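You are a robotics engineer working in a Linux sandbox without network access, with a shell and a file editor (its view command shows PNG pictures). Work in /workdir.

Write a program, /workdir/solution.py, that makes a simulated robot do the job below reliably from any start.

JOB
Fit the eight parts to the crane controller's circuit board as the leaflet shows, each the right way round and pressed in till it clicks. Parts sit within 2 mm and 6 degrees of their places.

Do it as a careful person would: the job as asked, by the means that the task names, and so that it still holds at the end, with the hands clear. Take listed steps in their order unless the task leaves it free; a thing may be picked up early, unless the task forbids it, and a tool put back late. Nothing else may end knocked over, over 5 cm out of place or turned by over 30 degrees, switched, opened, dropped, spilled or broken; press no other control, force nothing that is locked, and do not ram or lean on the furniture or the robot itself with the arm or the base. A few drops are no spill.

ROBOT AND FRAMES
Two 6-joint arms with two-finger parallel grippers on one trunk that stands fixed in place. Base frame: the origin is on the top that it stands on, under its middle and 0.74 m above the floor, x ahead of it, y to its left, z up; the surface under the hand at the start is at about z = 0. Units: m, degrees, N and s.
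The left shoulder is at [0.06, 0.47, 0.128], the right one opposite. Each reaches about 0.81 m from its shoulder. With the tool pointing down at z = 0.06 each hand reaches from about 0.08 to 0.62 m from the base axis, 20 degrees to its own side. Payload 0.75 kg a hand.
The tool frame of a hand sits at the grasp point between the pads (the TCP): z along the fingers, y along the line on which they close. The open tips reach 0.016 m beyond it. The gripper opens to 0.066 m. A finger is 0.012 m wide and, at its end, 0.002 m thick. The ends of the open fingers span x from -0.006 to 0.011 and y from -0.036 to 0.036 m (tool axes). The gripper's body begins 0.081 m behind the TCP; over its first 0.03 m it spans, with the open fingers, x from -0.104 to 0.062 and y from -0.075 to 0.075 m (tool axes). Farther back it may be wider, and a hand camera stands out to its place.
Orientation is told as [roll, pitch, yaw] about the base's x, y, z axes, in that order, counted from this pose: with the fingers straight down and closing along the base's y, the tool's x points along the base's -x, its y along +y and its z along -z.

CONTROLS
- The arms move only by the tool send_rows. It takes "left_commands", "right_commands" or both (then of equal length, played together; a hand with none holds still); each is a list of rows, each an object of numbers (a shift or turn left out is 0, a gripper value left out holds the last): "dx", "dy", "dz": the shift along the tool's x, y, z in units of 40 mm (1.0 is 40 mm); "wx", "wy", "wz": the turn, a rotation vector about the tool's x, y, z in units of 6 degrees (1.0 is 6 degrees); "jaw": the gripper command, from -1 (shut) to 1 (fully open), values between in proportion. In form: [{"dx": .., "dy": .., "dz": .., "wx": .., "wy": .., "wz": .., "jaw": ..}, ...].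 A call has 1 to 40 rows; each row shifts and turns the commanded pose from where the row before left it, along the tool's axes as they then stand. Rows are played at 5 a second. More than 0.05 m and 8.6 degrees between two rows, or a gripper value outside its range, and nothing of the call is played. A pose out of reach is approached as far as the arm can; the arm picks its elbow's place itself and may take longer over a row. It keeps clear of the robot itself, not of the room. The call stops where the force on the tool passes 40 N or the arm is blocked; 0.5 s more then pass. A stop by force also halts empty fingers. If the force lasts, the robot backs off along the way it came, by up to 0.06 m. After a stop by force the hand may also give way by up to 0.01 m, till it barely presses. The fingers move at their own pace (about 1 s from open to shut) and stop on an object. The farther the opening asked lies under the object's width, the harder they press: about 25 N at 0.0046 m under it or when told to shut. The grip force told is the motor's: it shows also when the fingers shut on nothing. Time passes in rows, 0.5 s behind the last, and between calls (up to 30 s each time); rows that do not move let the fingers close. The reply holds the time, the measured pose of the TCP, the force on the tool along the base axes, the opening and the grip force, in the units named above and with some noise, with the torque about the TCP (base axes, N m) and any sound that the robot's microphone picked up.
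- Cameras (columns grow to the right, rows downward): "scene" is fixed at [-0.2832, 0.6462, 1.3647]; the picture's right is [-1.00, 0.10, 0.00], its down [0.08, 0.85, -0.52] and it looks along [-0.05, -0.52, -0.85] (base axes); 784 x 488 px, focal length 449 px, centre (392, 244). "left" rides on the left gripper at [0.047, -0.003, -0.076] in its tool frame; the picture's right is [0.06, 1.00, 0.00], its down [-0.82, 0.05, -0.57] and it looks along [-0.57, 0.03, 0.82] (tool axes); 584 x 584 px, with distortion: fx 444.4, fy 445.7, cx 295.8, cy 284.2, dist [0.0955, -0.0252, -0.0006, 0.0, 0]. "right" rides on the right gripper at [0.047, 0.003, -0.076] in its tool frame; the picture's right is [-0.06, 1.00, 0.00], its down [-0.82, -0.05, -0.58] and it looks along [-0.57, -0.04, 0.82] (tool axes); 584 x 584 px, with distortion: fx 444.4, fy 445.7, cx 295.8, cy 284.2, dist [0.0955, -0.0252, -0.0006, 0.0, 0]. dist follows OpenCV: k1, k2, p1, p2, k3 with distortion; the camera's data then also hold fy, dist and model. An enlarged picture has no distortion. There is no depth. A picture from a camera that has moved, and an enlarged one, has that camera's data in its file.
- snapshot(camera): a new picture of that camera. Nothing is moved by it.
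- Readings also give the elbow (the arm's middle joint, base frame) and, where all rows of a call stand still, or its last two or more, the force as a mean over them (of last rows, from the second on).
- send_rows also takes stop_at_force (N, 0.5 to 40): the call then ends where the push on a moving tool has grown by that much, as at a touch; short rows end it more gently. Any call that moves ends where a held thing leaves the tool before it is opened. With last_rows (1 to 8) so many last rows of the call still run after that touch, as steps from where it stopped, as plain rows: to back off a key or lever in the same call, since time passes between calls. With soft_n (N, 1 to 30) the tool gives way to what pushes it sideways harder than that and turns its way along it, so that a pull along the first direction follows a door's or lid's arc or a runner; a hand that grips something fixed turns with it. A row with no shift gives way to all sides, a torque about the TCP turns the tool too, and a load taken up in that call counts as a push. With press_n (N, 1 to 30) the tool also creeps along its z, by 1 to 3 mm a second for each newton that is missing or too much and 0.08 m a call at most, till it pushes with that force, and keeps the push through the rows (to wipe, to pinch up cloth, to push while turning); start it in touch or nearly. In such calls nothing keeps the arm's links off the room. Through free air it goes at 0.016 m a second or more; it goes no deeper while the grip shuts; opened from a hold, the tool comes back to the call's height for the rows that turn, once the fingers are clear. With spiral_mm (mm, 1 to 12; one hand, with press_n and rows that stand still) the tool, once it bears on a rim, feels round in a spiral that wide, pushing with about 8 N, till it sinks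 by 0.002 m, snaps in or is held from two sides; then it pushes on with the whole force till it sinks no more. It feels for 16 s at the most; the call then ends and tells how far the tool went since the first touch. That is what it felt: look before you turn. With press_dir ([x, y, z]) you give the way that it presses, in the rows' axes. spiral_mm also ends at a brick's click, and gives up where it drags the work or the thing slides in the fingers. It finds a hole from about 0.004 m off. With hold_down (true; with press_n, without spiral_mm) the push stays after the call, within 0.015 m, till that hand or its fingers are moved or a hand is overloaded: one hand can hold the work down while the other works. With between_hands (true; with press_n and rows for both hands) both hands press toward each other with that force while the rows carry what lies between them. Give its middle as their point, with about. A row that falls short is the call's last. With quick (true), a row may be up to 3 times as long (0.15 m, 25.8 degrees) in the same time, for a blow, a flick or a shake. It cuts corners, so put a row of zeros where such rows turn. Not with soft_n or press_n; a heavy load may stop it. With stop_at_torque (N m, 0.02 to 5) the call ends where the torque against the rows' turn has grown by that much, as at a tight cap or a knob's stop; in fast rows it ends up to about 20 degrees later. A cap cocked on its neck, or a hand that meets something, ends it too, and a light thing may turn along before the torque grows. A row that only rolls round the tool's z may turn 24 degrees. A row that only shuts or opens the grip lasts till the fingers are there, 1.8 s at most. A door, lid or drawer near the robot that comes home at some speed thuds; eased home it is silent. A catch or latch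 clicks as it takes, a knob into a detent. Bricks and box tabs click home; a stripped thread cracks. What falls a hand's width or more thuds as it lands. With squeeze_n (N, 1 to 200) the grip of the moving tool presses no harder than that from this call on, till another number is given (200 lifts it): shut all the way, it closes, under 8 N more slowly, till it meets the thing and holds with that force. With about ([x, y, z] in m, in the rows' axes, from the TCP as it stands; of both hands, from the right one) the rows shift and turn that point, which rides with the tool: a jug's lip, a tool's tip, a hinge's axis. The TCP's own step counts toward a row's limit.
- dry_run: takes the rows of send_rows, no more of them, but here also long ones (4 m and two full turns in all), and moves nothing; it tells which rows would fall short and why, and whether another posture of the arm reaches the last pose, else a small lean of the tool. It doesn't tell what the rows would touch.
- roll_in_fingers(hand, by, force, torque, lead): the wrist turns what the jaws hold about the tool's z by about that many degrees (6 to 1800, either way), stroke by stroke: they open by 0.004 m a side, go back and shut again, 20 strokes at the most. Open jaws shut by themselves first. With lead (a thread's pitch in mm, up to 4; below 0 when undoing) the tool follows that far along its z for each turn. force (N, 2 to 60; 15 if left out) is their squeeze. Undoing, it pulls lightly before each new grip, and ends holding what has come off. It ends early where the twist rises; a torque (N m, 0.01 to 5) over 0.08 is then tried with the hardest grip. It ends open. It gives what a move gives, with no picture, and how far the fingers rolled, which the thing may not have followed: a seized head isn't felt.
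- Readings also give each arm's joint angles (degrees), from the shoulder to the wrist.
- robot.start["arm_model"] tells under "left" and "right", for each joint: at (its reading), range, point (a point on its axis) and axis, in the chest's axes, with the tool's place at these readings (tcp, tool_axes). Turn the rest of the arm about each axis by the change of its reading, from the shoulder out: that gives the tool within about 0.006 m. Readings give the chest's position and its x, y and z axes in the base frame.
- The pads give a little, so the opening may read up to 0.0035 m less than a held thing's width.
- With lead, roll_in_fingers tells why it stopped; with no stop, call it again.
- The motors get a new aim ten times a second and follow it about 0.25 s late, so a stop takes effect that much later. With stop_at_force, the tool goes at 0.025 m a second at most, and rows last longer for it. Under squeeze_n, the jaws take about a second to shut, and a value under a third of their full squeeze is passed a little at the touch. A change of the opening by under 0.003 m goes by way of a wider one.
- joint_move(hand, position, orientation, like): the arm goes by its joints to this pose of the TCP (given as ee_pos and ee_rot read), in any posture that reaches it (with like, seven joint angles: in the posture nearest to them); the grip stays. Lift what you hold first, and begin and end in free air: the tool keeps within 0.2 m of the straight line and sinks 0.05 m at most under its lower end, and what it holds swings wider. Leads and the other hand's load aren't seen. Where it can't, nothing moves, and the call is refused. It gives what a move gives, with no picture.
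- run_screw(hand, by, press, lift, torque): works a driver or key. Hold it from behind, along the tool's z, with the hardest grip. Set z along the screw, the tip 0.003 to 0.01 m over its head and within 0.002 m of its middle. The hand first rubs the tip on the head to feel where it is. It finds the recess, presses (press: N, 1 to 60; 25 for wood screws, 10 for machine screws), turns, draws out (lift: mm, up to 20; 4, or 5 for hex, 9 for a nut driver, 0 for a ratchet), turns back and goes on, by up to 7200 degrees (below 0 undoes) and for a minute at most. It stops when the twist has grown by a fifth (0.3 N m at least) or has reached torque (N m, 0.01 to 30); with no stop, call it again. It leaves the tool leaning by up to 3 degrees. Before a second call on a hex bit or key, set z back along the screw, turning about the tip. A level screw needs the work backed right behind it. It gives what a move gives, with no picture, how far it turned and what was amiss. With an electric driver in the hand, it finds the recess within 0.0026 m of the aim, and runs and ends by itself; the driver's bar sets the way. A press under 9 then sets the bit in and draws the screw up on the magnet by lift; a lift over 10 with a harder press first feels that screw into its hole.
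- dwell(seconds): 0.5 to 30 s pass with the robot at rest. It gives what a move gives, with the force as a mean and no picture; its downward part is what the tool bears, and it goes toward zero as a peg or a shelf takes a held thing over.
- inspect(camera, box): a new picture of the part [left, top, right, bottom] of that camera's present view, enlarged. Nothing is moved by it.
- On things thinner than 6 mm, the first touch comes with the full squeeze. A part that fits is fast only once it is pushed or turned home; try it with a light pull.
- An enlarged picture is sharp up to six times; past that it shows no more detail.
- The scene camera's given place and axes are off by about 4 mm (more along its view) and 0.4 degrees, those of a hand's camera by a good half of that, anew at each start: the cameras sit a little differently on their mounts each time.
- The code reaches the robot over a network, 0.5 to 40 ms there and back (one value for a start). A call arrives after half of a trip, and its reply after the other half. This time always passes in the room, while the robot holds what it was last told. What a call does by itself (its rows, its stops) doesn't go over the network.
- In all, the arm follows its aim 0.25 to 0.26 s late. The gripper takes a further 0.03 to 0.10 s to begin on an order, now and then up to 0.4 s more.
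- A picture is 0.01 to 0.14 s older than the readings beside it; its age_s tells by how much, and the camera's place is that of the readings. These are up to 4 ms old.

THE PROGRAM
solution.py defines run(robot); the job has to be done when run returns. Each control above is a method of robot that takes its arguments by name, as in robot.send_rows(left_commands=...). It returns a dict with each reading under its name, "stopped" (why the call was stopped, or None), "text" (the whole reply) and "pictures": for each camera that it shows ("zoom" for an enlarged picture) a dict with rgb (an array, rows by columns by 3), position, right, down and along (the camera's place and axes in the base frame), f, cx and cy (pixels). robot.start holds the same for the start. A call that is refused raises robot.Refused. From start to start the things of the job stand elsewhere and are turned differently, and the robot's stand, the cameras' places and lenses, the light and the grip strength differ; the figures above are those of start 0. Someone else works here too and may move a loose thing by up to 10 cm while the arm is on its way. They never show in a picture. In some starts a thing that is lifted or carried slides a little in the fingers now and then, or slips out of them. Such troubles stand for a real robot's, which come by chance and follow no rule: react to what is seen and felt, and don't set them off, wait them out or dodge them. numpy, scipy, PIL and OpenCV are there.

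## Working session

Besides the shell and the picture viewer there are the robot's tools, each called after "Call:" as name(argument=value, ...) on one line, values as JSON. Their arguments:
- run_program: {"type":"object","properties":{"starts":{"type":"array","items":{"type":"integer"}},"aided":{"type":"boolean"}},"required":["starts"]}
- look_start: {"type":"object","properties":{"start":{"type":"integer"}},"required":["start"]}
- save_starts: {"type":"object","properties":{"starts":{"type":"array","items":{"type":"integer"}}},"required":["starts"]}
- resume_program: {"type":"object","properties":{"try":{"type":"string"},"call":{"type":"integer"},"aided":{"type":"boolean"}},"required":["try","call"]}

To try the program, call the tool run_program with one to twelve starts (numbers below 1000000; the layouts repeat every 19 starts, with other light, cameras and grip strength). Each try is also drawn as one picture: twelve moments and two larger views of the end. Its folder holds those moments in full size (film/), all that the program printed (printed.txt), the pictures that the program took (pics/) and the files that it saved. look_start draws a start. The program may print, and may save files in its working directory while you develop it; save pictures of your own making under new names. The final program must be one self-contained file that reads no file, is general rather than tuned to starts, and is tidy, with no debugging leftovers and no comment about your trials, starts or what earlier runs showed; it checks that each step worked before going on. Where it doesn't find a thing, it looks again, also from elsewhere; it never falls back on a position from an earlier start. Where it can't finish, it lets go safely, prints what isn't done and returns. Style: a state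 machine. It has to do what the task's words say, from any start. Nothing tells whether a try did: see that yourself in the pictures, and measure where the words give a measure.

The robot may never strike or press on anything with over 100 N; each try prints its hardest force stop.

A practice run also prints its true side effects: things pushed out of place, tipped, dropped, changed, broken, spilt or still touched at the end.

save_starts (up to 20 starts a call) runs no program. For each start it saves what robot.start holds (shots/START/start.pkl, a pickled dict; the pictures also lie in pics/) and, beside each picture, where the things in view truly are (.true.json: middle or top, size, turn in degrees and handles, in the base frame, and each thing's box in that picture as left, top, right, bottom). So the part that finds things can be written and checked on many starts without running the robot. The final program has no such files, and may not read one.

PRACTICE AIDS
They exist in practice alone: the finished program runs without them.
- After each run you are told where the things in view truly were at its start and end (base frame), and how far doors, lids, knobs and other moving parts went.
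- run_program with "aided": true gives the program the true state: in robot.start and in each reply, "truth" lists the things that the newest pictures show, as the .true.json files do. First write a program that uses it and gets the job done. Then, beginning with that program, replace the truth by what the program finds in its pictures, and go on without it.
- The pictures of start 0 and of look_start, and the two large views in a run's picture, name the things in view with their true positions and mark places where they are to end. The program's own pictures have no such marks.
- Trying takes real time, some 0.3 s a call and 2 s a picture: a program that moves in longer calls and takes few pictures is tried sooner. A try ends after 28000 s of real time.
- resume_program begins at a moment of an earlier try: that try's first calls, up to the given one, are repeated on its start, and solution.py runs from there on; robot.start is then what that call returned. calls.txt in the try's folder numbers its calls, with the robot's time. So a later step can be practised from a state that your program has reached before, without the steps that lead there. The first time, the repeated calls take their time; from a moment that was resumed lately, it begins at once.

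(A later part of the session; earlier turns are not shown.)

```bash
cd /workdir; cat src/e_parts.py src/g_plan.py
```

```text
# ---------------------------------------------------------------- telling how a part lies

def traits(colours, signs, areas, seen=1.0):
    """Maps of half the size by which a picture and a drawing are compared.

    They hold the direction of the edges in `colours`, the way each of `signs` rises, and `areas`.
    """
    def slopes(image):
        return [cv2.Sobel(image.astype(np.float32), -1, *order, scale=1 / 8) for order in ((1, 0), (0, 1))]

    x, y = slopes(colours)
    xx, xy, yy = (x * x).sum(2), (x * y).sum(2), (y * y).sum(2)
    maps = [m / (xx + yy + 0.002) for m in (xx - yy, 2 * xy)]
    for sign, area in zip(signs, areas):
        x, y = slopes(sign)
        maps += [m / np.sqrt(x * x + y * y + 0.06) for m in (x, y)] + [0.3 * area]
    return np.array([cv2.GaussianBlur((m * seen).astype(np.float32), (0, 0), 1.4)[::2, ::2] for m in maps])


def drawn_traits(kind, eye, rays):
    _, solid, normal = kind.cast(eye, rays.reshape(-1, 3))
    material = kind.material[solid].reshape(rays.shape[:2])
    masks = [material == m for m in kind.marked]
    colours = np.dstack([0.1 * normal.reshape(rays.shape), 0.1 * (material == "ground")] + masks)
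    return traits(colours, masks, masks)


def seen_traits(kind, picture, uv):
    blurred = picture.blurred(max(0.75, 0.4 * norm(uv[0, 1] - uv[0, 0])))
    unlike = [sample(picture.unlike(m), uv) for m in kind.marked]
    return traits(np.sqrt(sample(blurred, uv) / 40), [-u for u in unlike],
                  [np.maximum(1 - u, -1.5) for u in unlike], picture.shows(uv))


def square(count, pitch, depth):
    steps = (np.arange(count) - count / 2) * pitch
    return np.dstack(np.meshgrid(steps, steps) + (np.full((count, count), depth),))


class Drawings:
    """Drawings of a part, ready to be slid over a picture's traits of twice their size."""

    def __init__(self, maps):
        self.cells, self.size = maps.shape[-1], (2 * maps.shape[-1],) * 2
        self.spectra = np.empty((2 * self.cells, self.cells + 1) + maps.shape[:2], np.complex64)
        for k, drawing in enumerate(maps):
            self.spectra[:, :, k] = np.conj(rfft2(drawing.astype(np.float32), self.size)).transpose(1, 2, 0)
        self.weights = 0.4 * np.square(maps).sum((1, 2, 3), np.float32)[:, None, None]

    def merits(self, maps):
        """For each drawing, its merit at each shift; the middle one is no shift."""
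        product = (self.spectra @ rfft2(maps).transpose(1, 2, 0)[..., None])[..., 0].transpose(2, 0, 1)
        return irfft2(product, self.size)[:, :self.cells + 1, :self.cells + 1] - self.weights


class Outlines:
    """How a kind of part looks from all round, and the ways it can lie."""

    FAR, CELLS = 160.0, 32

    def __init__(self, kind, count=360):
        k = np.arange(count) + 0.5
        z, around = 1 - 2 * k / count, k * np.pi * (3 - 5 ** 0.5)
        self.sights = np.c_[np.sqrt(1 - z * z) * np.cos(around), np.sqrt(1 - z * z) * np.sin(around), z]
        self.rots = np.array([align(sight, Z) for sight in self.sights])
        self.cell = 2.2 * kind.radius / self.CELLS
        rays = square(2 * self.CELLS, self.cell / 2, self.FAR)
        self.maps = np.array([drawn_traits(kind, kind.centre - sight * self.FAR, rays @ rot)
                              for sight, rot in zip(self.sights, self.rots)], np.float16)
        self.rests = []
        for down in kind.faces[:, :3]:
            rot = align(down, -Z)
            rocked = spin(np.c_[ring(8), np.zeros(8)] * 3) @ rot
            heights = -((kind.hull - kind.weight) @ np.r_[rocked[:, 2], rot[2:]].T).min(0)
            if heights[:-1].min() > heights[-1] and all(
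                    kind.apart(align(other[2], Z), align(-down, Z)) > 5 for other in self.rests):
                self.rests.append(rot)


def outlines_of(kind):
    kind.outlines = kind.outlines or Outlines(kind)
    return kind.outlines


class Matches:
    """How well each outline of a part, at each roll, suits one picture near a point, and where."""

    def __init__(self, kind, drawings, picture, point):
        self.outlines = outlines = outlines_of(kind)
        self.eye, cells = picture.camera[:3, 3], outlines.CELLS
        far = norm(point - self.eye)
        self.frame = align(picture.camera[:3, 2], point - self.eye) @ picture.camera[:3, :3]
        self.frames = self.frame @ spin(np.outer(np.arange(0, 360, 10), Z))
        grid = square(4 * cells, outlines.cell / 2, far)
        moves = square(cells + 2, outlines.cell, far)[1:, 1:].reshape(-1, 3)
        merits, rays = [], []
        for frame in self.frames:
            found = drawings.merits(seen_traits(kind, picture, picture.pixel(self.eye + grid @ frame.T)))
            found = found.reshape(len(found), -1)
            merits.append(found.max(1))
            rays.append(unit(moves[found.argmax(1)] @ frame.T))
        self.merits, self.rays = np.array(merits), np.array(rays)

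    def rotations(self):
        return (self.frames[:, None] @ self.outlines.rots).reshape(-1, 3, 3)

    def at(self, rots):
        """The merits of these rotations of the part, and the rays to where its centre would be."""
        local = self.frame.T @ rots
        sight = (local[:, 2] @ self.outlines.sights.T).argmax(1)
        roll = local @ np.swapaxes(self.outlines.rots[sight], 1, 2)
        roll = np.degrees(np.arctan2(roll[:, 1, 0] - roll[:, 0, 1], roll[:, 0, 0] + roll[:, 1, 1]))
        roll = np.round(roll / 10).astype(int) % len(self.frames)
        return self.merits[roll, sight], self.rays[roll, sight]


def guesses(kind, matches, rots, near, count):
    """The poses, well apart, among these rotations that all the pictures favour."""
    merits, rays = zip(*(m.at(rots) for m in matches))
    across = np.eye(3) - np.array(rays)[..., None] * np.array(rays)[..., None, :]
    eyes = np.array([m.eye for m in matches])[:, None, :, None]
    centres = np.linalg.solve(across.sum(0) + 0.01 * np.eye(3), (across @ eyes).sum(0) + 0.01 * near[:, None])
    misses = norm((across @ (centres - eyes))[..., 0], axis=-1)
    merits = (np.array(merits) - 0.3 * np.max(merits) * (1 - np.exp(-(misses / 5) ** 2))).sum(0)
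    found = []
    for k in np.argsort(-merits)[:1500]:
        if len(found) < count and all(kind.apart(rots[k], other[:3, :3]) > 24 for other in found):
            found.append(pose(rots[k], centres[k, :, 0] - rots[k] @ kind.centre))
    return found


def likeness(kind, picture, m):
    """How well a pose explains a picture: edges found and looked for (mm), and area of wrong colour."""
    centre = carry(m, kind.centre)
    scale, pitch = picture.scale(centre), kind.radius / 26
    uv = square(56, pitch, 0)[..., :2] * scale + picture.pixel(centre)
    hit = kind.cast(carry(inv(m), picture.camera[:3, 3]), picture.rays(uv.reshape(-1, 2)) @ m[:3, :3])[1]
    material = np.where(picture.shows(uv), kind.material[hit].reshape(uv.shape[:2]), "ground")
    unlike = np.concatenate([sample(picture.unlike(name), uv)[material == name] for name in kind.materials])
    edges = Edges(kind, picture, m, 0.25 * scale)
    if not len(edges.points):
        return np.zeros(6)
    off, weight = steepest(picture, edges.uv, edges.across, max(2, 0.6 * scale), max(0.75, 0.12 * scale), edges.sides)
    found = weight * np.exp(-(off / max(0.8, 0.3 * scale)) ** 2)
    sure = (edges.sides[0] != edges.sides[1]) & np.isin(edges.sides, kind.marked).any(0)
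    return np.array([found[sure].sum(), sure.sum(), found[~sure].sum(), (~sure).sum(),
                     np.minimum(unlike, 3).sum() * pitch ** 2, len(unlike) * pitch ** 2])


WEIGHTS = np.array([2.0, -0.5, 2.0, -0.3, -0.1, 0.1])


class Sighting:
    """The likeliest pose of a part, with its lead over the next and the share of its edges found."""

    def __init__(self, kind, m, merit, lead, quality):
        self.kind, self.pose, self.merit, self.lead, self.quality = kind, m, merit, lead, quality


def recognise(kind, pictures, point, room):
    """Tells how the part lies that these pictures show near a point."""
    drawings = Drawings(outlines_of(kind).maps)
    matches = [Matches(kind, drawings, picture, point) for picture in pictures]
    lying = (spin(np.outer(np.arange(0, 360, 5), Z))[None]
             @ np.array(outlines_of(kind).rests)[:, None]).reshape(-1, 3, 3)
    tried = []

    def attempt(start, tilt):
        fit = Fit(kind, pictures, start, (tilt, tilt, 30, 8, 8, 8)).by_edges(3, 2, 1.2, 0.6)
        signs = np.mean([likeness(kind, picture, fit.seen_in(k)) for k, picture in enumerate(pictures)], 0)
        adrift = 8 * max(abs(room.hovering(kind, fit.pose)) - 5, 0)
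        tried.append((signs @ WEIGHTS - adrift - 4 * (tilt > 1), fit.pose, signs[0] / max(signs[1], 30), tilt))
        DEBUG.on or DEBUG.tried.append((tried[-1], signs, adrift, start, fit))  #DBG

    for rots, count, tilt in ((lying, 5, 0.5), (matches[-1].rotations(), 6, 30)):
        for start in guesses(kind, matches, rots, point, count):
            attempt(start, tilt)
    _, m, _, tilt = max(tried, key=lambda t: t[0])
    if kind.twins == 1:
        attempt(m @ pose(spin(180 * Z)), tilt)
    merit, m, quality, _ = max(tried, key=lambda t: t[0])
    rival = max([t[0] for t in tried if kind.apart(t[1][:3, :3], m[:3, :3]) > 25], default=0)
    return Sighting(kind, m, merit, merit - rival, quality)


def relocate(kind, picture, expected, spread, axes=np.eye(3)):
    """Finds a part that lies about as expected, give or take `spread` about these axes."""
    eye, centre, cells = picture.camera[:3, 3], carry(expected, kind.centre), 44
    far, cell = norm(centre - eye), 2.2 * kind.radius / cells
    frame = align(picture.camera[:3, 2], centre - eye) @ picture.camera[:3, :3]
    turns = [np.zeros(3)] + [way * axes[:, k] for k in range(3)
                             for turn in np.arange(8, 2 * spread[k], 8) for way in (-turn, turn)]
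    poses = [nudge(expected, np.r_[turn, 0, 0, 0], kind.centre) for turn in turns]
    rays = square(2 * cells, cell / 2, far) @ frame.T
    drawings = Drawings(np.array([drawn_traits(kind, carry(inv(m), eye), rays @ m[:3, :3]) for m in poses]))
    merits = drawings.merits(seen_traits(kind, picture, picture.pixel(eye + square(4 * cells, cell / 2, far) @ frame.T)))
    doubt = axes @ np.diag(np.square(spread[3:], dtype=float)) @ axes.T
    weights = inv(frame[:, :2].T @ doubt @ frame[:, :2] + np.eye(2))
    moves = square(cells + 2, cell, 0)[1:, 1:, :2]
    merits -= 0.02 * np.ptp(merits) * ((moves @ weights) * moves).sum(-1)
    tried = []
    for m, merit in zip(poses, merits):
        peaks = merit == cv2.dilate(merit, np.ones((5, 5)))
        tried += [(value, shift(doubt @ frame[:, :2] @ weights @ move) @ m)
                  for value, move in zip(merit[peaks], moves[peaks])]
    found = []
    for start in [expected] + [m for _, m in sorted(tried, key=lambda t: -t[0])[:3]]:
        fit = Fit(kind, [picture], expected, spread, axes)
        fit.pose = start
        fit.by_edges(2.2, 1.5, 1.0, 0.6, 0.5)
        signs, off = likeness(kind, picture, fit.pose), step_between(expected, fit.pose, kind.centre)
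        found.append(Sighting(kind, fit.pose, signs @ WEIGHTS - 2 * off @ fit.prior @ off, 0, signs[0] / max(signs[1], 30)))
    return max(found, key=lambda sighting: sighting.merit)


# ---------------------------------------------------------------- planning

BACK = 32.0


def pinch(axis, side, place, tilt=0.0, bite=0.0):
    """Tool poses in a part's frame with the fingertips `bite` beyond a place."""
    closing = side * np.eye(3)[axis]
    rot = np.c_[np.cross(closing, -Z), closing, -Z] @ spin(np.multiply.outer(tilt, Y))
    return pose(rot, place + rot @ (bite * Z - TIP))


def same_poses(kind, m):
    """All the poses in which the part lies just as it does in m."""
    if kind.twins == 0:
        if np.hypot(m[2, 0], m[2, 1]) > 0.1:
            return m @ pose(spin(heading(m[2, :2]) * Z))[None]
        return m @ pose(spin(np.outer(np.arange(0, 180, 15), Z)))
    return m[None]


def moves_to_stand(up):
    """How many turnings over it takes to stand a part up that has this direction upward."""
    return np.digitize(angle(up, Z), [20, 128])


class Plan:
    """An arm takes a part by `grasp` (the tool in the part's frame) and brings it to `goal`."""

    def __init__(self, arm, start, grasp, width, opening, merit):
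        self.arm, self.start, self.grasp, self.merit = arm, start, grasp, merit
        self.width, self.opening = width, opening
        self.goal, self.resting, self.fits = None, None, False

    def to(self, goal, merit, resting=None):
        plan = Plan(self.arm, self.start, self.grasp, self.width, self.opening, self.merit + merit)
        plan.goal, plan.resting, plan.fits = goal, resting, resting is None
        return plan


class Planner:
    """Chooses how to take a part and where to bring it. `daring` is the room it may lack."""

    def __init__(self, room, arms, thing, slot, daring=0.0):
        self.room, self.arms, self.kind, self.slot = room, arms, slot.kind, slot
        self.blocks, self.daring = room.blocks(thing), daring
        self.seatings = {}

    def ease(self, arm, tools, width):
        """How well an arm gets at these tool poses and away from them; under 0 if it can't."""
        q, margin = arm.solve(np.array([tools, tools @ shift(-BACK * Z), shift(BACK * Z) @ tools]))
        margin = np.minimum(margin, arm.base_room(q, width) + 5 * self.daring).min(0)
        across = (tools[:, 1, 3] * arm.pivots[0, 1] < 0) & (tools[:, 0, 3] < 120)
        return np.where((margin > 4) & ~across, np.minimum(margin, 30) / 8, -100)

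    def spare(self, tools, width):
        poses = np.array([tools @ shift(-back * Z) for back in (0, 8, 18, BACK)])
        return (self.room.clearance(poses, width, self.blocks) - [[0], [0], [1], [3]]).min(0) + self.daring

    def picks(self, m, grasps, widths):
        """Plans, as yet without a goal, for those of the grasps that can be made."""
        plans = []
        cramped = min(norm((m[:3, 3] - arm.pivots[1])[:2]) for arm in self.arms) < 170
        for start in same_poses(self.kind, m):
            for width in np.unique(widths):
                chosen = grasps[(widths == width) & ((start @ grasps)[:, 2, 2] < -0.45)]
                if len(chosen):
                    wide, narrow = min(width + 15, OPEN), width + 8
                    spares = np.array([self.spare(start @ chosen, wide), self.spare(start @ chosen, narrow)])
                    merits = np.where(spares < 0, -100, np.minimum(spares, 4) - [[9 * cramped], [2.5]])
                    plans += [Plan(None, start, grasp, width, (wide, narrow)[merit.argmax()], merit.max())
                              for grasp, merit in zip(chosen, merits.T) if merit.max() > -50]
        if not plans:
            return []
        tools = np.array([plan.start @ plan.grasp for plan in plans])
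        for plan, count in zip(plans, self.room.shunning(tools)):
            plan.merit -= 6 * count
        openings = np.array([plan.opening for plan in plans])
        return [Plan(arm, plan.start, plan.grasp, plan.width, plan.opening, plan.merit + ease) for arm in self.arms
                for plan, ease in zip(plans, self.ease(arm, tools, openings)) if ease > 0]

    def seating(self, plan):
        """The best of the seats that suit the part for this arm and grasp, and its merit."""
        key = plan.arm.side, plan.grasp.tobytes()
        if key not in self.seatings:
            turns = {0: (0, 90, 180, 270), 1: (0,), 2: (0, 180)}[self.kind.twins]
            seats = self.room.board @ self.slot.seat @ pose(spin(np.outer(turns, Z)))
            tools = seats @ plan.grasp
            view = self.room.over_board(tools[:, :3, 3] + 55 * tools[:, :3, 0])
            spare = self.room.clearance(shift(4 * Z) @ tools, plan.width + 10, self.blocks)
            ease = self.ease(plan.arm, tools, OPEN)
            stretch = np.clip(norm(tools[:, :3, 3] - plan.arm.pivots[1], axis=1) - 490, 0, 100)
            merits = (2 * ease + np.clip(view, -20, 20) / 4 + (100 - stretch) / 40
                      - 100 * ((spare < -self.daring) | (ease < 2.2)))
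            self.seatings[key] = seats[merits.argmax()], merits.max()
        return self.seatings[key]

    def fitting(self, m):
        """The best plan that takes the part straight to its slot, or None."""
        grasps = [(pinch(axis, side, height * Z), width)
                  for axis, width, height in self.kind.grips for side in (-1, 1)]
        plans = [plan.to(*self.seating(plan)) for plan in self.picks(m, *map(np.array, zip(*grasps)))]
        return max((plan for plan in plans if plan.merit > 0), key=lambda plan: plan.merit, default=None)

    def spots(self, near):
        """Open, level places to put the part down, the handiest first."""
        room, radius = self.room, self.kind.radius
        grid = np.array(list(itertools.product(np.arange(-330, 331, 22.0), np.arange(-200, 131, 22.0), [0])))
        spots = carry(room.board, grid)
        spots[:, 2] = room.ground(spots)
        rim = spots[:, None] + np.c_[ring(12) * (radius + 12), np.zeros(12)]
        level = (room.ground(rim) == spots[:, 2:]).all(1) & (room.over_board(spots) < -radius - 35)
        others = [block for block in self.blocks if block.high[2] > WOOD_HEIGHT + 1]
        free = np.min([block.distance(spots + 4 * Z) for block in others], 0) - radius
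        cost = (norm((spots - room.board[:3, 3])[:, :2], axis=1) + 0.3 * norm(spots - near, axis=1)
                - 2.0 * np.minimum(free, 55) + 25 * (spots[:, 2] == 0))
        chosen = []
        for k in np.argsort(cost):
            if level[k] and free[k] > 15 and spots[k, 0] > 110 and all(norm(spots[k] - s) > 40 for s in chosen):
                chosen.append(spots[k])
        return np.array(chosen).reshape(-1, 3)

    def turnings(self, plans):
        """For each plan the best tilt at which to put the part down: merit, tilt, plan, rest."""
        kind, tilts = self.kind, np.arange(-66, 67, 6.0)
        tools, wobbles = pose(spin(np.outer(tilts, Y)) @ DOWN), spin(np.outer([0, -6, 6], Y))
        out, known = [], {}
        for plan in plans:
            key = plan.grasp.tobytes()
            if key not in known:
                parts = tools @ inv(plan.grasp)
                lowest = (kind.hull @ parts[:, 2, :3].T).min(0) + parts[:, 2, 3]
                spare = self.room.clearance(shift(np.outer(-lowest, Z)) @ tools, plan.width, []) + self.daring
                known[key] = (-1e9, 0, None)
                for k in np.flatnonzero(spare > 0):
                    rot = parts[k, :3, :3]
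                    rests = [kind.come_to_rest(off @ rot) for off in wobbles]
                    left = max(moves_to_stand(rest[2]) for rest in rests)
                    shaky = max(angle(rests[0][2], rest[2]) for rest in rests) > 16
                    roll = angle(rot[2], rests[0][2])
                    merit = (min(spare[k], 4) - 30 * left - 12 * shaky - roll / 4 - abs(tilts[k]) / 15
                             - 10 * sum(angle(rot[2], up) < 8 for up in self.room.vain))
                    if roll < 40 + 15 * self.daring:
                        known[key] = max(known[key], (merit, tilts[k], rests[0]), key=lambda t: t[0])
            merit, tilt, rest = known[key]
            if rest is not None:
                slant = angle((plan.start @ plan.grasp)[:3, 2], -Z)
                out.append((plan.merit + merit - slant / 15, tilt, plan, rest))
        return sorted(out, key=lambda t: -t[0])

    def set_downs(self, plan, tilt, rest, spots):
        """Plans that put the part down on these spots with the tool at this tilt, the best first."""
        kind, yaws = self.kind, spin(np.outer(np.arange(0, 360, 30), Z))
        rots = np.tile(yaws @ spin(tilt * Y) @ DOWN @ plan.grasp[:3, :3].T, (len(spots), 1, 1))
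        where, rests = np.repeat(spots, len(yaws), 0), np.tile(yaws @ rest, (len(spots), 1, 1))

        def standing(r):
            return pose(r, where - (r @ kind.weight) * [1, 1, 0] - np.outer((kind.hull @ r[:, 2].T).min(0), Z))

        goals = standing(rots)
        spare = self.spare(goals @ plan.grasp, min(plan.width + 12, OPEN))
        merits = (np.where(spare > 0, np.minimum(spare, 5), -100) + self.ease(plan.arm, goals @ plan.grasp, OPEN)
                  - 0.25 * (np.arange(len(goals)) // len(yaws)) - 10 * self.room.shunning(goals @ plan.grasp))
        return [plan.to(goals[k], merits[k], standing(rests)[k]) for k in np.argsort(-merits) if merits[k] > -50]

    def laying(self, plan):
        """The best plan that puts down a part that is already in the hand, or None."""
        spots = self.spots(plan.start[:3, 3])[:16]
        for _, tilt, _, rest in self.turnings([plan]):
            return next(iter(self.set_downs(plan, tilt, rest, spots)), None)
        return None

    def moving(self, m, look_ahead=True, better_only=False):
        """The best plan that puts the part down more nearly upright, or handier. Or None."""
        tilts = np.arange(-180, 180, 7.5)
        grasps = [(grasp, width) for axis, width, across, height in self.kind.holds for side in (-1, 1)
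                  for grasp in pinch(axis, side, across * np.eye(3)[1 - axis] + height * Z, tilts, 3.0)]
        grasps += [(grasp, width) for axis, width, height in self.kind.grips for side in (-1, 1)
                   for grasp in pinch(axis, side, height * Z, np.arange(-30, 31, 10.0))]
        options = self.turnings(self.picks(m, *map(np.array, zip(*grasps))))
        spots, now = self.spots(m[:3, 3]), moves_to_stand(m[2, :3])
        for left in range(now + (not better_only)):
            tried, dead_ends = set(), []
            for _, tilt, plan, rest in options:
                way = plan.arm.side, plan.width, np.sign(tilt), np.sign((plan.start @ plan.grasp)[2, 0])
                if (moves_to_stand(rest[2]) != left or way in tried or len(tried) > 5
                        or left > 0 and any(angle(rest[2], up) < 5 for up in dead_ends)):
                    continue
                tried.add(way)
                reachable = spots[norm((spots - plan.arm.pivots[1])[:, :2], axis=1) < 640][:12]
                downs = self.set_downs(plan, tilt, rest, reachable) if len(reachable) else []
                if downs and not look_ahead:
                    return downs[0]
                for down in downs[:60 if left == 0 else 6]:
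                    if self.fitting(down.resting) if left == 0 else self.moving(down.resting, False, True):
                        return down
                dead_ends += [rest[2]] if downs else []
        return None


def choose_plan(room, arms, thing, slot):
    for daring in (0.0, 1.5, 4.0):
        planner = Planner(room, arms, thing, slot, daring)
        plan = planner.fitting(thing.pose) or planner.moving(thing.pose)
        if plan:
            return plan
    return None


def route(room, arm, goal, blocks, load=None):
    """Joint angles to go through so as to get to `goal` clear of everything."""
    def raised(q, height):
        tool = arm.forward(q)
        inward = unit((arm.pivots[1] - tool[:3, 3]) * [1, 1, 0])
        for pull in (0, 0.5, 1.2):
            up, margin = arm.solve(shift(height * (Z + pull * inward)) @ tool, q)
            if margin > 0:
                return up
        return q

    def spare(path):
        legs = [np.linspace(a, b, int(np.abs(b - a).max() / 2.5) + 2) for a, b in zip([arm.q] + path, path)]
        tools = arm.forward(np.vstack(legs))
        width = max(arm.width, arm.asked)
        guarded = arm.base_room(np.vstack(legs), width)
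        from_ends = np.minimum(*(norm(tools[:, :3, 3] - tools[k, :3, 3], axis=1) for k in (0, -1)))
        wanted = np.minimum(0.3 * from_ends, 16)
        return (np.minimum(room.clearance(tools, width, blocks, load), guarded) - wanted).min()

    paths = [[goal]]
    for height in (35, 80, 140):
        if spare(paths[-1]) > 0:
            return paths[-1]
        above = raised(arm.q, height), raised(goal, height)
        paths.append([above[0], above[1], goal])
    return max(paths, key=spare)


def viewpoint(room, arm, point, bearing, leans, distances, keep_from=()):
    """Joint angles for a look at a point, along a bearing if one is wanted. None if there are none."""
    options = np.array(list(itertools.product(np.arange(0, 360, 20.0) + (bearing or 0), leans, distances)))
    tools, blocks = arm.aimed(point, *options.T, raised=0.1), room.blocks()
    q, margin = arm.solve(tools)
    merit = (np.minimum(margin, 20) / 4 - np.abs(q - arm.q).max(1) / 40
             - np.abs(options[:, 1] - leans[0]) / 5 - np.abs(options[:, 2] - distances[0]) / 20
             + room.in_sight((tools @ arm.mount)[:, :3, 3], point, blocks) - 20 * room.shunning(tools))
    if bearing is not None:
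        merit -= np.abs(wrap(options[:, 0] - bearing)) / 6
    for other in keep_from:
        merit -= np.maximum(80 - np.abs(wrap(options[:, 0] - other)), 0) / 4
    across = (tools[:, 1, 3] * arm.pivots[0, 1] < 0) & (tools[:, 0, 3] < 120)
    allowed = (margin > 5) & (arm.base_room(q, OPEN) > 22) & ~across & (room.clearance(tools, OPEN, blocks) > 10)
    return q[np.where(allowed, merit, -1e9).argmax()] if allowed.any() else None
```

```bash
cd /workdir; cat src/d_arm.py
```

```text
# ---------------------------------------------------------------- the arms

JOINTS = [0, 1, 3, 4, 5, 6]
OPEN = 66.0
STRAIGHT_ELBOW = 11.0
STIFFNESS = np.array([5.0, 4.9, 4.3, 0.8, 0.9, 0.5])  # N m a degree


class Trouble(Exception):
    """A step did not work out."""


class Arm:
    """One arm with its gripper and camera.

    Joint angles are always as the motors read them. `errors` holds what lies between those and
    the truth: the six joints' zeros, the stand's turn and shift, and the camera's turn. `lag`
    holds by how much each joint's command must lead it: against friction, and for each 100 mm
    of its load's lever. The robot doesn't tell its command, so `command` is reckoned from the
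    rows and corrected, together with `lag`, by a Kalman filter with the covariance `doubt`.
    """

    def __init__(self, robot, side):
        self.robot, self.side = robot, side
        model = robot.start["arm_model"][side]
        chest = pose(Rotation.from_matrix(np.array(robot.start["chest axes"]).T).as_matrix(),
                     np.array(robot.start["chest position"]) * 1000)
        self.datum, self.limits = np.array(model["at"])[JOINTS], np.array(model["range"])[JOINTS]
        self.pivots = carry(chest, np.array(model["point"])[JOINTS] * 1000)
        self.axes = unit(np.array(model["axis"])[JOINTS]) @ chest[:3, :3].T
        self.datum_tool = chest @ pose(Rotation.from_matrix(np.array(model["tool_axes"]).T).as_matrix(),
                                       np.array(model["tcp"]) * 1000)
        self.errors, self.sightings, self.clicks = np.zeros(15), [], 0
        self.lag = np.array([[0.27, 0.48, 0.5, 0.08, 0.12, 0.37], [0, 0.22, 0.15, 0.2, 0.3, 0]])
        self.doubt = np.diag(np.r_[np.zeros(6), np.full(6, 0.1), 0, 0.05, 0.05, 0.1, 0.2, 0] ** 2)
        self.read(robot.start)
        self.forget_command()
        self.asked, self.bias = OPEN, np.zeros(6)
        data = robot.start["pictures"][side]
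        axes = Rotation.from_matrix(np.array([data["right"], data["down"], data["along"]]).T)
        self.plain_mount = inv(self.chain(self.q)[0]) @ pose(axes.as_matrix(),
                                                             np.array(data["position"]) * 1000)
        self.lens, self.gains = data, np.ones(3)

    # -- kinematics

    def chain(self, q):
        """The tool's pose, and the joints' pivots and axes, as the motors see them."""
        turns = spin(self.axes * (q - self.datum)[..., None])
        m, pivots, axes = np.eye(4), [], []
        for k in range(6):
            m = m @ pose(turns[..., k, :, :], self.pivots[k] - turns[..., k, :, :] @ self.pivots[k])
            pivots.append(m[..., :3, :3] @ self.pivots[k] + m[..., :3, 3])
            axes.append(m[..., :3, :3] @ self.axes[k])
        return m @ self.datum_tool, np.stack(pivots, -2), np.stack(axes, -2)

    def unchain(self, tools, q):
        """Joint angles near q for these poses as the motors see them, and whether they get there."""
        q = np.broadcast_to(q, tools.shape[:-2] + (6,)).copy()
        for _ in range(25):
            m, pivots, axes = self.chain(q)
            miss = np.concatenate([spin_of(tools[..., :3, :3] @ np.swapaxes(m[..., :3, :3], -1, -2)) * 4,
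                                   tools[..., :3, 3] - m[..., :3, 3]], -1)
            if np.abs(miss).max() < 1e-3:
                break
            slopes = np.concatenate([axes * 4, np.radians(np.cross(axes, m[..., None, :3, 3] - pivots))], -1)
            step = np.linalg.solve(slopes @ np.swapaxes(slopes, -1, -2) + 1e-3 * np.eye(6),
                                   slopes @ miss[..., None])[..., 0]
            q += step * np.minimum(1, 25 / (np.abs(step).max(-1, keepdims=True) + 1e-9))
        return q, np.abs(miss).max(-1) < 0.05

    def stand(self, errors):
        return nudge(np.eye(4), errors[6:12], self.pivots[1])

    def forward(self, q, errors=None):
        errors = self.errors if errors is None else errors
        return self.stand(errors) @ self.chain(q + errors[:6])[0]

    def solve(self, tools, near=None):
        """Joint angles for these true poses, and how far they keep from their limits."""
        tools = inv(self.stand(self.errors)) @ tools
        if near is None:
            def bearings(m):
                out = heading(m[..., :3, 3] - 200 * m[..., :3, 2] - self.pivots[1])
                return out, heading(m[..., :3, 1]) - out

            (out, roll), (out_now, roll_now) = bearings(tools), bearings(self.datum_tool)
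            near = np.broadcast_to([0.0, 15, 75, 0, 90, 0], out.shape + (6,)).copy()
            near[..., 0] = wrap(self.datum[0] + np.sign(self.axes[0, 2]) * (out - out_now))
            near[..., 5] = wrap(self.datum[5] + np.sign(self.axes[5, 2]) * (roll - roll_now))
        q, reached = self.unchain(tools, near)
        q = wrap(q - self.errors[:6])
        low = np.maximum(self.limits[:, 0], [-180, -180, STRAIGHT_ELBOW + 13, -110, 15, -180])
        high = np.minimum(self.limits[:, 1], [180, 180, 180, 110, 180, 180])
        return q, np.where(reached, np.minimum(q - low, high - q).min(-1), -99)

    def reach(self, tools, near=None):
        """Joint angles for poses that the arm is about to go to."""
        q, margin = self.solve(tools, near)
        if margin.min() < -5:
            raise Trouble(f"the {self.side} arm doesn't reach so far")
        return q

    def base_room(self, q, width):
        """How far the gripper stays outside the zone round the arm's base that the robot guards."""
        points = carry_each(self.chain(q)[0], gripper_points(width))
        out = norm(points[..., :2] - self.pivots[1, :2], axis=-1)
        return np.maximum(out - 115, points[..., 2] - 68).min(-1)

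    @property
    def tool(self):
        return self.forward(self.q)

    def mount_with(self, errors):
        return self.plain_mount @ pose(spin(errors[12:]))

    @property
    def mount(self):
        return self.mount_with(self.errors)

    def note_sighting(self, picture, fit):
        spread = inv(fit.certainty) + np.diag([0.12] * 3 + [0.4] * 3) ** 2
        self.sightings.append((self.q, inv(picture.camera) @ fit.pose, np.linalg.cholesky(inv(spread)).T))

    def sighting_misses(self, errors, board):
        """By how much the board's sightings disagree with these errors, in their own spreads."""
        if not self.sightings:
            return np.zeros(0)
        cameras = self.forward(np.array([q for q, _, _ in self.sightings]), errors) @ self.mount_with(errors)
        return np.concatenate([weight @ step_between(board, camera @ seen)
                               for camera, (_, seen, weight) in zip(cameras, self.sightings)])

    # -- moving

    def read(self, reply):
        name = self.side + "_"
        rot = Rotation.from_euler("xyz", reply[name + "ee_rot"], degrees=True).as_matrix() @ DOWN
        self.q = self.unchain(pose(rot, np.array(reply[name + "ee_pos"]) * 1000),
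                              np.array(reply[name + "joint angles"])[JOINTS])[0]
        self.width = reply[name + "gripper_width"] * 1000
        self.force = np.array(reply[name + "ft_force"])
        self.reply = reply
        self.clicks += any(word in str(reply.get("heard")) for word in ("snap", "click"))

    def levers(self, q):
        tool, pivots, axes = self.chain(q)
        return np.cross(axes, carry(tool, -140 * Z) - pivots)[:, 2] / 100

    def twists(self):
        """The tool's turn and its shift at the base's origin, for one degree of each joint."""
        _, pivots, axes = self.chain(self.q)
        return np.c_[axes, np.radians(np.cross(pivots, axes))].T

    def command_for(self, q, way):
        """The command that brings the joints to q when they come this way (-1, 0 or 1 each)."""
        return q + self.lag[0] * way + self.lag[1] * self.levers(q)

    def learn_lag(self, way):
        """Learns from where the joints have come to rest after running this way through free air."""
        per_twist = inv(self.twists())
        slopes = np.c_[-per_twist, np.diag(way), np.diag(self.levers(self.q))]
        noise = np.diag(np.where(way, 0.22, 0.6) ** 2)
        gain = self.doubt @ slopes.T @ inv(slopes @ self.doubt @ slopes.T + noise)
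        change = gain @ (self.command - self.command_for(self.q, way))
        self.command = self.command + per_twist @ change[:6]
        self.lag += change[6:].reshape(2, 6)
        self.doubt -= gain @ slopes @ self.doubt

    def forget_command(self, spread=0.5):
        """After a touch the robot moves its command by an amount that it does not tell."""
        self.command = self.command_for(self.q, np.zeros(6))
        self.doubt[:6], self.doubt[:, :6] = 0, 0
        self.doubt[:6, :6] = spread ** 2 * self.twists() @ self.twists().T

    def send(self, commands, pace=40.0, rest=0):
        """Plays joint commands as rows of at most `pace` mm."""
        rows, last = [], self.command
        for command in commands:
            if command[2] < STRAIGHT_ELBOW + 2:
                raise Trouble(f"the {self.side} arm doesn't reach so far")
            for count in itertools.count(1):
                tools = self.chain(np.linspace(last, command, count + 1))[0]
                steps = inv(tools[:-1]) @ tools[1:]
                moves, turns = steps[:, :3, 3], spin_of(steps[:, :3, :3])
                if norm(moves, axis=1).max() <= pace and norm(turns, axis=1).max() <= 8.2:
                    break
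            rows += [dict(zip(("dx", "dy", "dz", "wx", "wy", "wz"), row))
                     for row in np.c_[moves / 40, turns / 6].tolist()]
            last = command
        rows += [{} for _ in range(rest)]
        rows[0]["jaw"] = float(np.clip(self.asked / 33 - 1, -1, 1))
        for k in range(0, len(rows), 40):
            self.read(self.robot.send_rows(**{self.side + "_commands": rows[k:k + 40]}))
            DEBUG.sent(self, last, rows[k:k + 40], {})  #DBG
            if self.reply["stopped"]:
                self.forget_command(1.0)
                raise Trouble(f"the {self.side} arm {self.reply['stopped'].split(';')[0]}")
        self.command = np.array(last)
        if any("out of reach" in key for key in self.reply):
            DEBUG.say("short", [v for k, v in self.reply.items() if "reach" in k])  #DBG
            self.forget_command(1.0)

    def follow(self, path, pace=40.0, rest=0):
        """Runs through these joint angles in free air, leading each joint against its friction."""
        commands, last = [], self.q
        for q in path:
            way, far = np.sign(q - last) * (np.abs(q - last) > 0.25), np.abs(q - last) > 1.2
            commands.append(self.command_for(q, way))
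            last = q
        self.aim = last  #DBG
        self.send(commands, pace, rest)
        if np.abs(self.q - last).max() > 5:
            self.forget_command(2.0)
            DEBUG.say("short", last, self.q)  #DBG
            raise Trouble(f"the {self.side} arm fell short")
        if far.sum() > 3:
            self.learn_lag(way * far)
            self.bias = np.zeros(6)

    def slide(self, move, pace=10.0):
        """Shifts the tool along a straight line, as far as the arm reaches."""
        tools = between(self.tool, shift(move) @ self.tool, int(norm(move) / 20) + 1)
        path, margins = self.solve(tools, self.q)
        if margins[0] > -5:
            self.follow(path[np.minimum.accumulate(margins) > -5], pace)

    def push(self, over, force):
        """Presses straight down with about this force (N), keeping the tool plumb over a pose."""
        q = self.reach(shift((self.tool - over)[2, 3] * Z) @ over, self.q)
        tool, pivots, axes = self.chain(q)
        levers = -np.cross(axes, carry(tool, TIP) - pivots)[:, 2] / 1000
        self.send([self.command_for(q, np.sign(levers) * (np.abs(levers) > 0.1)) + force * levers / STIFFNESS])

    def relax(self):
        self.send([self.command_for(self.q, np.zeros(6))])

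    def trim(self, goal, joints, tolerance):
        """Swings these joints to their goal, again and again, till each is within `tolerance` mm."""
        tool, pivots, axes = self.chain(self.q)
        reach = np.radians(np.maximum(norm(np.cross(axes, carry(tool, TIP) - pivots), axis=1), 45))
        way, lead = np.where(goal > self.q, 1.0, -1.0), np.zeros(6)
        for _ in range(6):
            off = joints & (np.abs(goal - self.q) * reach > tolerance)
            if not off.any():
                break
            command = self.command_for(np.where(joints & ~off, self.q, goal), way * off) + lead * off
            wound_up = command - way * off * (2 * self.lag[0] + 1.2)
            self.send([wound_up, wound_up, (wound_up + command) / 2, command])
            lead += 0.8 * off * (goal - self.q)

    def dip(self, goal, back, tolerance, free=True):
        """Comes to a pose from `back` mm beyond it, as exactly as friction allows. Returns the miss.

        The joints that hardly move on the way are set first. What the others miss by is added to
        their aim for the next dip.
        """
        start = shift(back) @ goal
        top = self.reach(start, self.q)
        path = self.reach(between(start, goal, max(2, round(norm(back) / 7.5))), top)
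        moving = np.abs(path[-1] - top) > 0.9
        way = np.sign(path[-1] - top) * moving
        top, path = np.where(moving, top, path[-1]), np.where(moving, path, path[-1])
        if np.abs(top - self.q).max() > 1.2:
            self.send([self.command_for(top, np.sign(top - self.q) * (np.abs(top - self.q) > 0.4))], 15.0)
        self.trim(top, ~moving, tolerance)
        path = np.where(moving, path + self.bias, self.q)
        self.aim = path[-1]  #DBG
        self.send([self.command_for(q, way) for q in path])
        if free:
            self.bias = np.clip(self.bias + 0.8 * moving * (path[-1] - self.bias - self.q), -1.5, 1.5)
        return step_between(goal, self.tool, TIP)

    def grip(self, width):
        self.asked = width
        self.send([], rest=1)

    # -- looking

    def picture(self, data):
        fingers = [carry(self.tool, corners) for corners in finger_solids(self.width)]
        picture = Picture(data, self.tool @ self.mount, self.gains).without(fingers)
        DEBUG.picture(self, data, picture)  #DBG
        return picture

    def snapshot(self):
        return self.picture(self.robot.snapshot(camera=self.side)["pictures"][self.side])

    def close_up(self, point, radius):
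        """An enlarged picture of what lies within `radius` of a point."""
        local = carry(inv(self.tool @ self.mount), point)
        size = np.array(self.lens["rgb"].shape[1::-1])
        half = np.clip(radius * self.lens["f"] / max(local[2], 20), 50, size.min() / 2)
        middle = local[:2] / max(local[2], 20) * self.lens["f"] + [self.lens["cx"], self.lens["cy"]]
        middle = np.clip(middle, half, size - half)
        frame = np.r_[middle - half, middle + half].astype(int).tolist()
        return self.picture(self.robot.inspect(camera=self.side, box=frame)["pictures"]["zoom"])

    def aimed(self, points, bearings, leans, distances, raised=0.22):
        """Tool poses whose camera has a point this far off and this much above its middle.

        The camera looks along the bearing; a lean of 0 leaves the fingers straight down.
        """
        rot = spin(np.multiply.outer(bearings, Z)) @ spin(np.multiply.outer(leans, -Y)) @ DOWN
        sight = np.multiply.outer(distances, self.mount[:3, :3] @ unit(np.array([0, -raised, 1])))
        return pose(rot, points - (rot @ (sight + self.mount[:3, 3])[..., None])[..., 0])


def calibrate(arms, board, board_known):
    """Sets the arms' errors from their sightings of the board. Returns the board's pose."""
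    spreads = np.r_[np.full(6, 3.0), np.full(3, 0.4), np.full(3, 3.0), np.full(3, 0.3)]

    def unpack(x):
        return x[3:].reshape(-1, 15), nudge(board, np.r_[0, 0, x[:3], 0])

    def misses(x):
        errors, moved = unpack(x)
        return np.concatenate([x[:3] * (100 if board_known else 0.001), (errors / spreads).ravel()]
                              + [arm.sighting_misses(e, moved) for arm, e in zip(arms, errors)])

    start = np.concatenate([np.zeros(3)] + [arm.errors for arm in arms])
    errors, moved = unpack(least_squares(misses, start, loss="soft_l1", f_scale=2.5, max_nfev=25).x)
    for arm, e in zip(arms, errors):
        arm.errors = e
    return moved
```

```bash
cd /workdir; cat src/f_room.py; cat dev/build.py; cat dev/x_run.py
```

```text
# ---------------------------------------------------------------- what is in the way

WOOD = box(0, 12, 500, 250, -BOARD_HEIGHT, WOOD_HEIGHT - BOARD_HEIGHT, "wood")[0]
CLEATS = ([box(a * 76, b * 68, 28, 13, -11, -5.5, "wood")[0] for a in (-1, 1) for b in (-1, 1)]
          + [box(a * 105, 0, 13, 28, -11, -5.5, "wood")[0] for a in (-1, 1)])
WALL = box(0, 490, 3000, 200, -BOARD_HEIGHT, 1000, "wall")[0]
# The leaflet's frame lies under the middle of its foot, x the way it leans.
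LEAFLET_LEAN = np.array([189.5, 0, 265])
LEAFLET = np.array([corner + y * Y for y in (-210, 210)
                    for corner in (-4 * X, 194 * X, LEAFLET_LEAN - 4 * X, LEAFLET_LEAN + 4 * X)])
STANDS = [cylinder(0, 0, 112, 0, 450, "robot")[0]] + [
    cylinder(60, y, diameter, 0, height, "robot")[0]
    for y in (-470, 470) for diameter, height in ((210, 22), (130, 180))]


def lattice(low, high, pitch):
    """Points on the faces of a box."""
    axes = [np.linspace(a, b, int((b - a) / pitch) + 2) for a, b in zip(low, high)]
    points = np.array(list(itertools.product(*axes)))
    return points[((points == low) | (points == high)).any(1)]


GRIPPER_BODY = np.vstack([
    lattice((-30, -75, -100), (30, 75, -70), 25), lattice((30, -24, -95), (62, 24, -70), 20),
    lattice((-112, -25, -140), (-30, 25, -97), 28), lattice((-35, -35, -235), (35, 35, -100), 45)])


def shut_gripper():
    """Points on the shut gripper, the way each moves as it opens, and how much room each wants."""
    points, sides = [], []
    for z, side in itertools.product((16, 13, 10, 6, 2, -3, -8, -14, -22, -30, -38, -52), (-1, 1)):
        left, right, inner, outer = (np.interp(-z, -FINGER[:, 0], FINGER[:, k]) for k in range(1, 5))
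        points += [(x, side * y, z) for y in (inner, outer) for x in (left, (left + right) / 2, right)]
        sides += [side] * 6
    points = np.vstack([points, GRIPPER_BODY])
    return (points, np.outer(sides + [0] * len(GRIPPER_BODY), Y / 2),
            np.interp(-points[:, 2], [-16, 30, 70, 200], [1.0, 3.0, 5.0, 12.0]))


SHUT, OPENING, ROOM_WANTED = shut_gripper()


def gripper_points(width):
    return SHUT + np.multiply.outer(width, OPENING)


class Block:
    """A convex obstacle."""

    def __init__(self, corners):
        self.corners, self.planes = corners, planes_of(corners)
        self.low, self.high = corners.min(0), corners.max(0)

    def distance(self, points):
        return (points @ self.planes[:, :3].T + self.planes[:, 3]).max(-1)


class Thing:
    """A loose part, or a patch of colour that may be one. Its pose is None till it is examined."""

    def __init__(self, kind, point, merit=1.0, m=None):
        self.kind, self.point, self.merit, self.pose = kind, point, merit, m
        self.put_by = None

    def settle(self, m):
        self.pose, self.point = m, carry(m, self.kind.centre)

    def block(self):
        if self.pose is not None:
            return Block(carry(self.pose, self.kind.hull))
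        return Block(cylinder(*self.point[:2], 1.8 * self.kind.radius, 0, self.point[2] + 16, "")[0])


class Room:
    """All that is known of the table.

    failures: tool poses at which something went wrong with the part that is being fitted.
    vain: directions in that part which were upward when it was put down and fell the wrong way.
    """

    def __init__(self):
        self.board, self.leaflet, self.cloths = None, None, []
        self.slots, self.things, self.failures, self.vain = leaflet_steps(), [], [], []
        self.refresh()

    def refresh(self):
        """Rebuilds the models after the board, the leaflet, a cloth or a slot has changed."""
        fitted = [(carry(slot.seat, corners), material) for slot in self.slots if slot.filled
                  for corners, material in slot.kind.solids]
        self.board_shape = Shape(BOARD_SOLIDS + fitted, 2.5)
        self.fixed = [Block(corners) for corners in STANDS + self.cloths]
        if self.board is not None:
            self.fixed.append(Block(carry(self.leaflet, LEAFLET) if self.leaflet is not None else
                                    carry(behind(self.board, 165), LEAFLET * [1, 1.5, 1])))
            kit = [WALL, WOOD, box(0, 0, 196, 124, -11, -8, "")[0], box(0, 0, 180, 110, -9, 0, "")[0],
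                   box(2, 1, 160, 88, 0, SOCKET_HEIGHT, "")[0], cylinder(38, -26, 7, 0, 18, "")[0]]
            self.fixed += [Block(carry(self.board, corners)) for corners in kit + CLEATS]
            self.fixed += [Block(carry(self.board @ slot.seat, slot.kind.hull))
                           for slot in self.slots if slot.filled]

    def blocks(self, without=None):
        return self.fixed + [thing.block() for thing in self.things if thing is not without]

    def distance(self, points, blocks, limit=30.0):
        """How far the points are from the table and the blocks, up to a limit."""
        flat = points.reshape(-1, 3)
        out = np.minimum(flat[:, 2], limit)
        low, high = flat.min(0, initial=1e9), flat.max(0, initial=-1e9)
        for block in blocks:
            if (low < block.high + limit).all() and (high > block.low - limit).all():
                near = np.flatnonzero(((flat > block.low - limit) & (flat < block.high + limit)).all(1))
                out[near] = np.minimum(out[near], block.distance(flat[near]))
        return out.reshape(points.shape[:-1])

    def clearance(self, tools, width, blocks, load=None):
        """The room to spare round the gripper, and round a load's corners, at these poses."""
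        points, wanted = gripper_points(width), ROOM_WANTED
        if load is not None:
            points, wanted = np.vstack([points, load]), np.r_[wanted, np.ones(len(load))]
        return (self.distance(carry_each(tools, points), blocks) - wanted).min(-1)

    def shunning(self, tools):
        """How many times something went wrong at about each of these tool poses."""
        count = np.zeros(len(tools))
        for failed in self.failures:
            offs = inv(failed) @ tools
            count += np.hypot(norm(offs[:, :3, 3], axis=1), norm(spin_of(offs[:, :3, :3]), axis=1)) < 30
        return count

    def over_wood(self, points):
        """How far inside the wood's edge the points lie, seen from above."""
        local = carry(inv(self.board), points)
        return np.minimum(250 - np.abs(local[..., 0]), 125 - np.abs(local[..., 1] - 12))

    def over_board(self, points):
        local = carry(inv(self.board), points)
        return np.minimum(90 - np.abs(local[..., 0]), 55 - np.abs(local[..., 1]))

    def ground(self, points):
        return np.where(self.over_board(points) > 0, BOARD_HEIGHT,
                        np.where(self.over_wood(points) > 0, WOOD_HEIGHT, 0.0))

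    def hovering(self, kind, m):
        """How far above the ground a part in this pose would be."""
        points = carry(m, kind.hull)
        under = [self.ground(points + np.r_[move, 0]) for move in ring(4) * 4]
        gaps = (points[:, 2] - np.array([self.ground(points)] + under)).min(1)
        return gaps[np.abs(gaps).argmin()]

    def in_sight(self, eyes, point, blocks):
        """By how much the lines from these eyes to a point pass everything, up to 10 mm."""
        spots = point + unit(eyes - point)[..., None, :] * np.arange(22, 150, 8)[:, None]
        step = 0 if self.board is None else np.maximum(self.ground(spots[..., 2, :]) - self.ground(point), 0)
        return self.distance(spots, blocks, 10.0).min(-1) - 0.4 * step


def behind(board, distance):
    """The pose of a leaflet that stands this far behind the board's middle."""
    return pose(board[:3, :3] @ spin(90 * Z), carry(board, distance * Y) * [1, 1, 0])


def find_leaflet(pictures, board):
    """The leaflet's pose, from its bright foot and sides. None if the pictures don't show it."""
    lean = unit(LEAFLET_LEAN)
    foot = [(y * Y, lean) for y in np.linspace(-200, 200, 41)]
    sides = [(s * 210 * Y + k * lean, -s * Y) for s in (-1, 1) for k in np.linspace(8, 120, 12)]
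    edge, inward = (np.array(column) for column in zip(*foot + sides))
    probes = np.array([edge + 3 * inward, edge - 3 * inward])
    greys = [p.blurred(1.0).mean(2) * p.free * (to_hsv(p.blurred(1.0))[..., 1] < 0.24) for p in pictures]

    def merits(poses):
        spots = carry_each(poses, probes[:, None])
        total = np.zeros(len(poses))
        for picture, grey in zip(pictures, greys):
            inside, outside = (sample(grey, picture.pixel(s).round(), cv2.BORDER_CONSTANT) for s in spots)
            step = np.clip((inside - outside) / (inside + 10), -0.15, 0.15)
            total += (step * (outside > 25) * (inside > 100)).sum(1)
        return total

    best = behind(board, 195)
    for xs, ys, yaws in ((np.arange(-54, 55, 3), np.arange(-120, 121, 20), np.arange(-9, 10, 1.5)),
                         (np.arange(-4, 5, 1), np.arange(-24, 25, 3), np.arange(-1.5, 2, 0.5))):
        grid = np.array(list(itertools.product(xs, ys, [0], yaws)))
        poses = best @ pose(spin(np.outer(grid[:, 3], Z)), grid[:, :3])
        merit = merits(poses)
        best = poses[merit.argmax()]
    return best if merit.max() > 3 else None


def find_cloths(pictures, room):
    """Heaps standing on the parts of the table that look like cloth from wherever they are seen."""
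    pitch = 6.0
    grid = np.dstack(np.meshgrid(np.arange(0, 640, pitch), np.arange(-700, 700, pitch)))
    points = np.dstack([grid, np.full(grid.shape[:2], 12.0)])
    cloth, bare = np.zeros(grid.shape[:2]), np.zeros(grid.shape[:2])
    for picture in pictures:
        uv = picture.pixel(points)
        teal = sample(picture.unlike("cloth"), uv) < 0.5
        teal = cv2.morphologyEx(teal.astype(np.uint8), cv2.MORPH_CLOSE, np.ones((5, 5))) > 0
        cloth, bare = cloth + (teal & picture.shows(uv)), bare + (~teal & picture.shows(uv))
    mask = ((cloth > 0) & (bare == 0) & (room.over_board(points) < -30)).astype(np.uint8)
    count, labels = cv2.connectedComponents(cv2.morphologyEx(mask, cv2.MORPH_OPEN, np.ones((3, 3))))
    heaps = []
    for label in range(1, count):
        foot = grid[labels == label]
        if len(foot) > 60:
            inward = foot.mean(0) - foot
            top = foot + unit(inward) * np.minimum(45, 0.8 * norm(inward, axis=1))[:, None]
            corners = np.vstack([np.c_[xy, np.full(len(xy), z)] for xy, z in ((foot, 0), (foot, 25), (top, 135))])
            heaps.append(corners[ConvexHull(corners).vertices])
    return heaps


def blobs(share, sigma):
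    """How much a map looks like a spot of this size at each place. Lines count for nothing."""
    slopes = np.gradient(cv2.GaussianBlur(share, (0, 0), sigma))
    (a, b), (_, c) = (np.gradient(slope) for slope in slopes)
    return np.maximum(-(a + c) - np.hypot(a - c, 2 * b), 0) * sigma ** 2 * 1.5


def find_things(pictures, room):
    """What may be loose parts: spots of their colours that all views agree on.

    The plug is as green as the board, so on the board it may be anywhere.
    """
    pitch = 2.5
    grid = np.dstack(np.meshgrid(np.arange(-90, 580, pitch), np.arange(-500, 440, pitch), [0.0]))
    grid[..., 2] = room.ground(grid) + 11
    known = [corners for corners, _ in room.board_shape.solids[2:]] + CLEATS
    stands = STANDS + [np.vstack([cylinder(x, y, 238, 0, 22, "")[0] for x in (-60, 60)]) for y in (-470, 470)]
    known = [carry(room.board, corners) for corners in known] + stands
    tints = [kind.colour for kind in KINDS] + ["board", "cloth"]
    shares, views = np.zeros((len(tints),) + grid.shape[:2]), np.zeros(grid.shape[:2])
    for picture in pictures:
        picture, uv = picture.without(known, 1.5), picture.pixel(grid)
        costs = np.array([picture.unlike(tint) for tint in tints])
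        weight = picture.shows(uv) * np.minimum(300 / norm(grid - picture.camera[:3, 3], axis=-1), 1) ** 4
        views += weight
        for share, mask in zip(shares, (costs < 0.5) & (costs == costs.min(0))):
            share += weight * sample(cv2.GaussianBlur(mask.astype(np.float32), (0, 0), 1.5), uv)
    shares /= views + 0.25
    allowed = np.min([Block(corners).distance(grid) for corners in stands], 0) > 2
    allowed &= Block(carry(room.board, WALL)).distance(grid) > 60
    if room.leaflet is not None:
        local = carry(inv(room.leaflet), grid)
        allowed &= (local[..., 0] < 6) | (np.abs(local[..., 1]) > 212)
    merits = np.array([blobs(share * allowed, 0.55 * kind.radius / pitch) for kind, share in zip(KINDS, shares)])
    merits[KINDS.index(PLUG)] *= room.over_board(grid) < -10
    merits[KINDS.index(DISPLAY)] /= 1 + 25 * cv2.GaussianBlur(shares[-1], (0, 0), 15 / pitch)
    DEBUG.maps = shares, merits, grid, views  #DBG
    things = [Thing(PLUG, carry(room.board, np.array([x, y, 12])), 0.02)
              for x in np.linspace(-80, 80, 6) for y in np.linspace(-45, 45, 4)]
    for dark in (False, True):
        among = merits * np.array([(kind is DISPLAY) == dark for kind in KINDS])[:, None, None]
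        while among.max() > 0.008:
            k, row, column = np.unravel_index(among.argmax(), among.shape)
            things.append(Thing(KINDS[k], grid[row, column], among.max()))
            near = norm(grid - grid[row, column], axis=-1) < KINDS[k].radius + 10
            among[:, near] = 0
            merits[:, near] *= 0.1 if things[-1].merit > 0.02 else 0.7
    return things
"""build.py dev [extra.py] | final"""
import glob,sys
mode=sys.argv[1] if len(sys.argv)>1 else 'dev'
text=''.join(open(f).read() for f in sorted(glob.glob('/workdir/src/*.py')))
dev=text.replace('import itertools\n',"import itertools\nimport sys; sys.path.insert(0,'/workdir/dev'); import dbg as DEBUG\n",1)
open('/workdir/dev/S.py','w').write(dev)
if mode=='final': open('/workdir/solution.py','w').write(''.join(l for l in text.splitlines(True) if '#DBG' not in l))
elif mode=='dev': open('/workdir/solution.py','w').write("import sys; sys.path.insert(0,'/workdir/dev')\nfrom S import *\n"+(open(sys.argv[2]).read() if len(sys.argv)>2 else ''))


_run = run
def run(robot):
    try:
        _run(DEBUG.begin(robot))
    finally:
        DEBUG.save()
```

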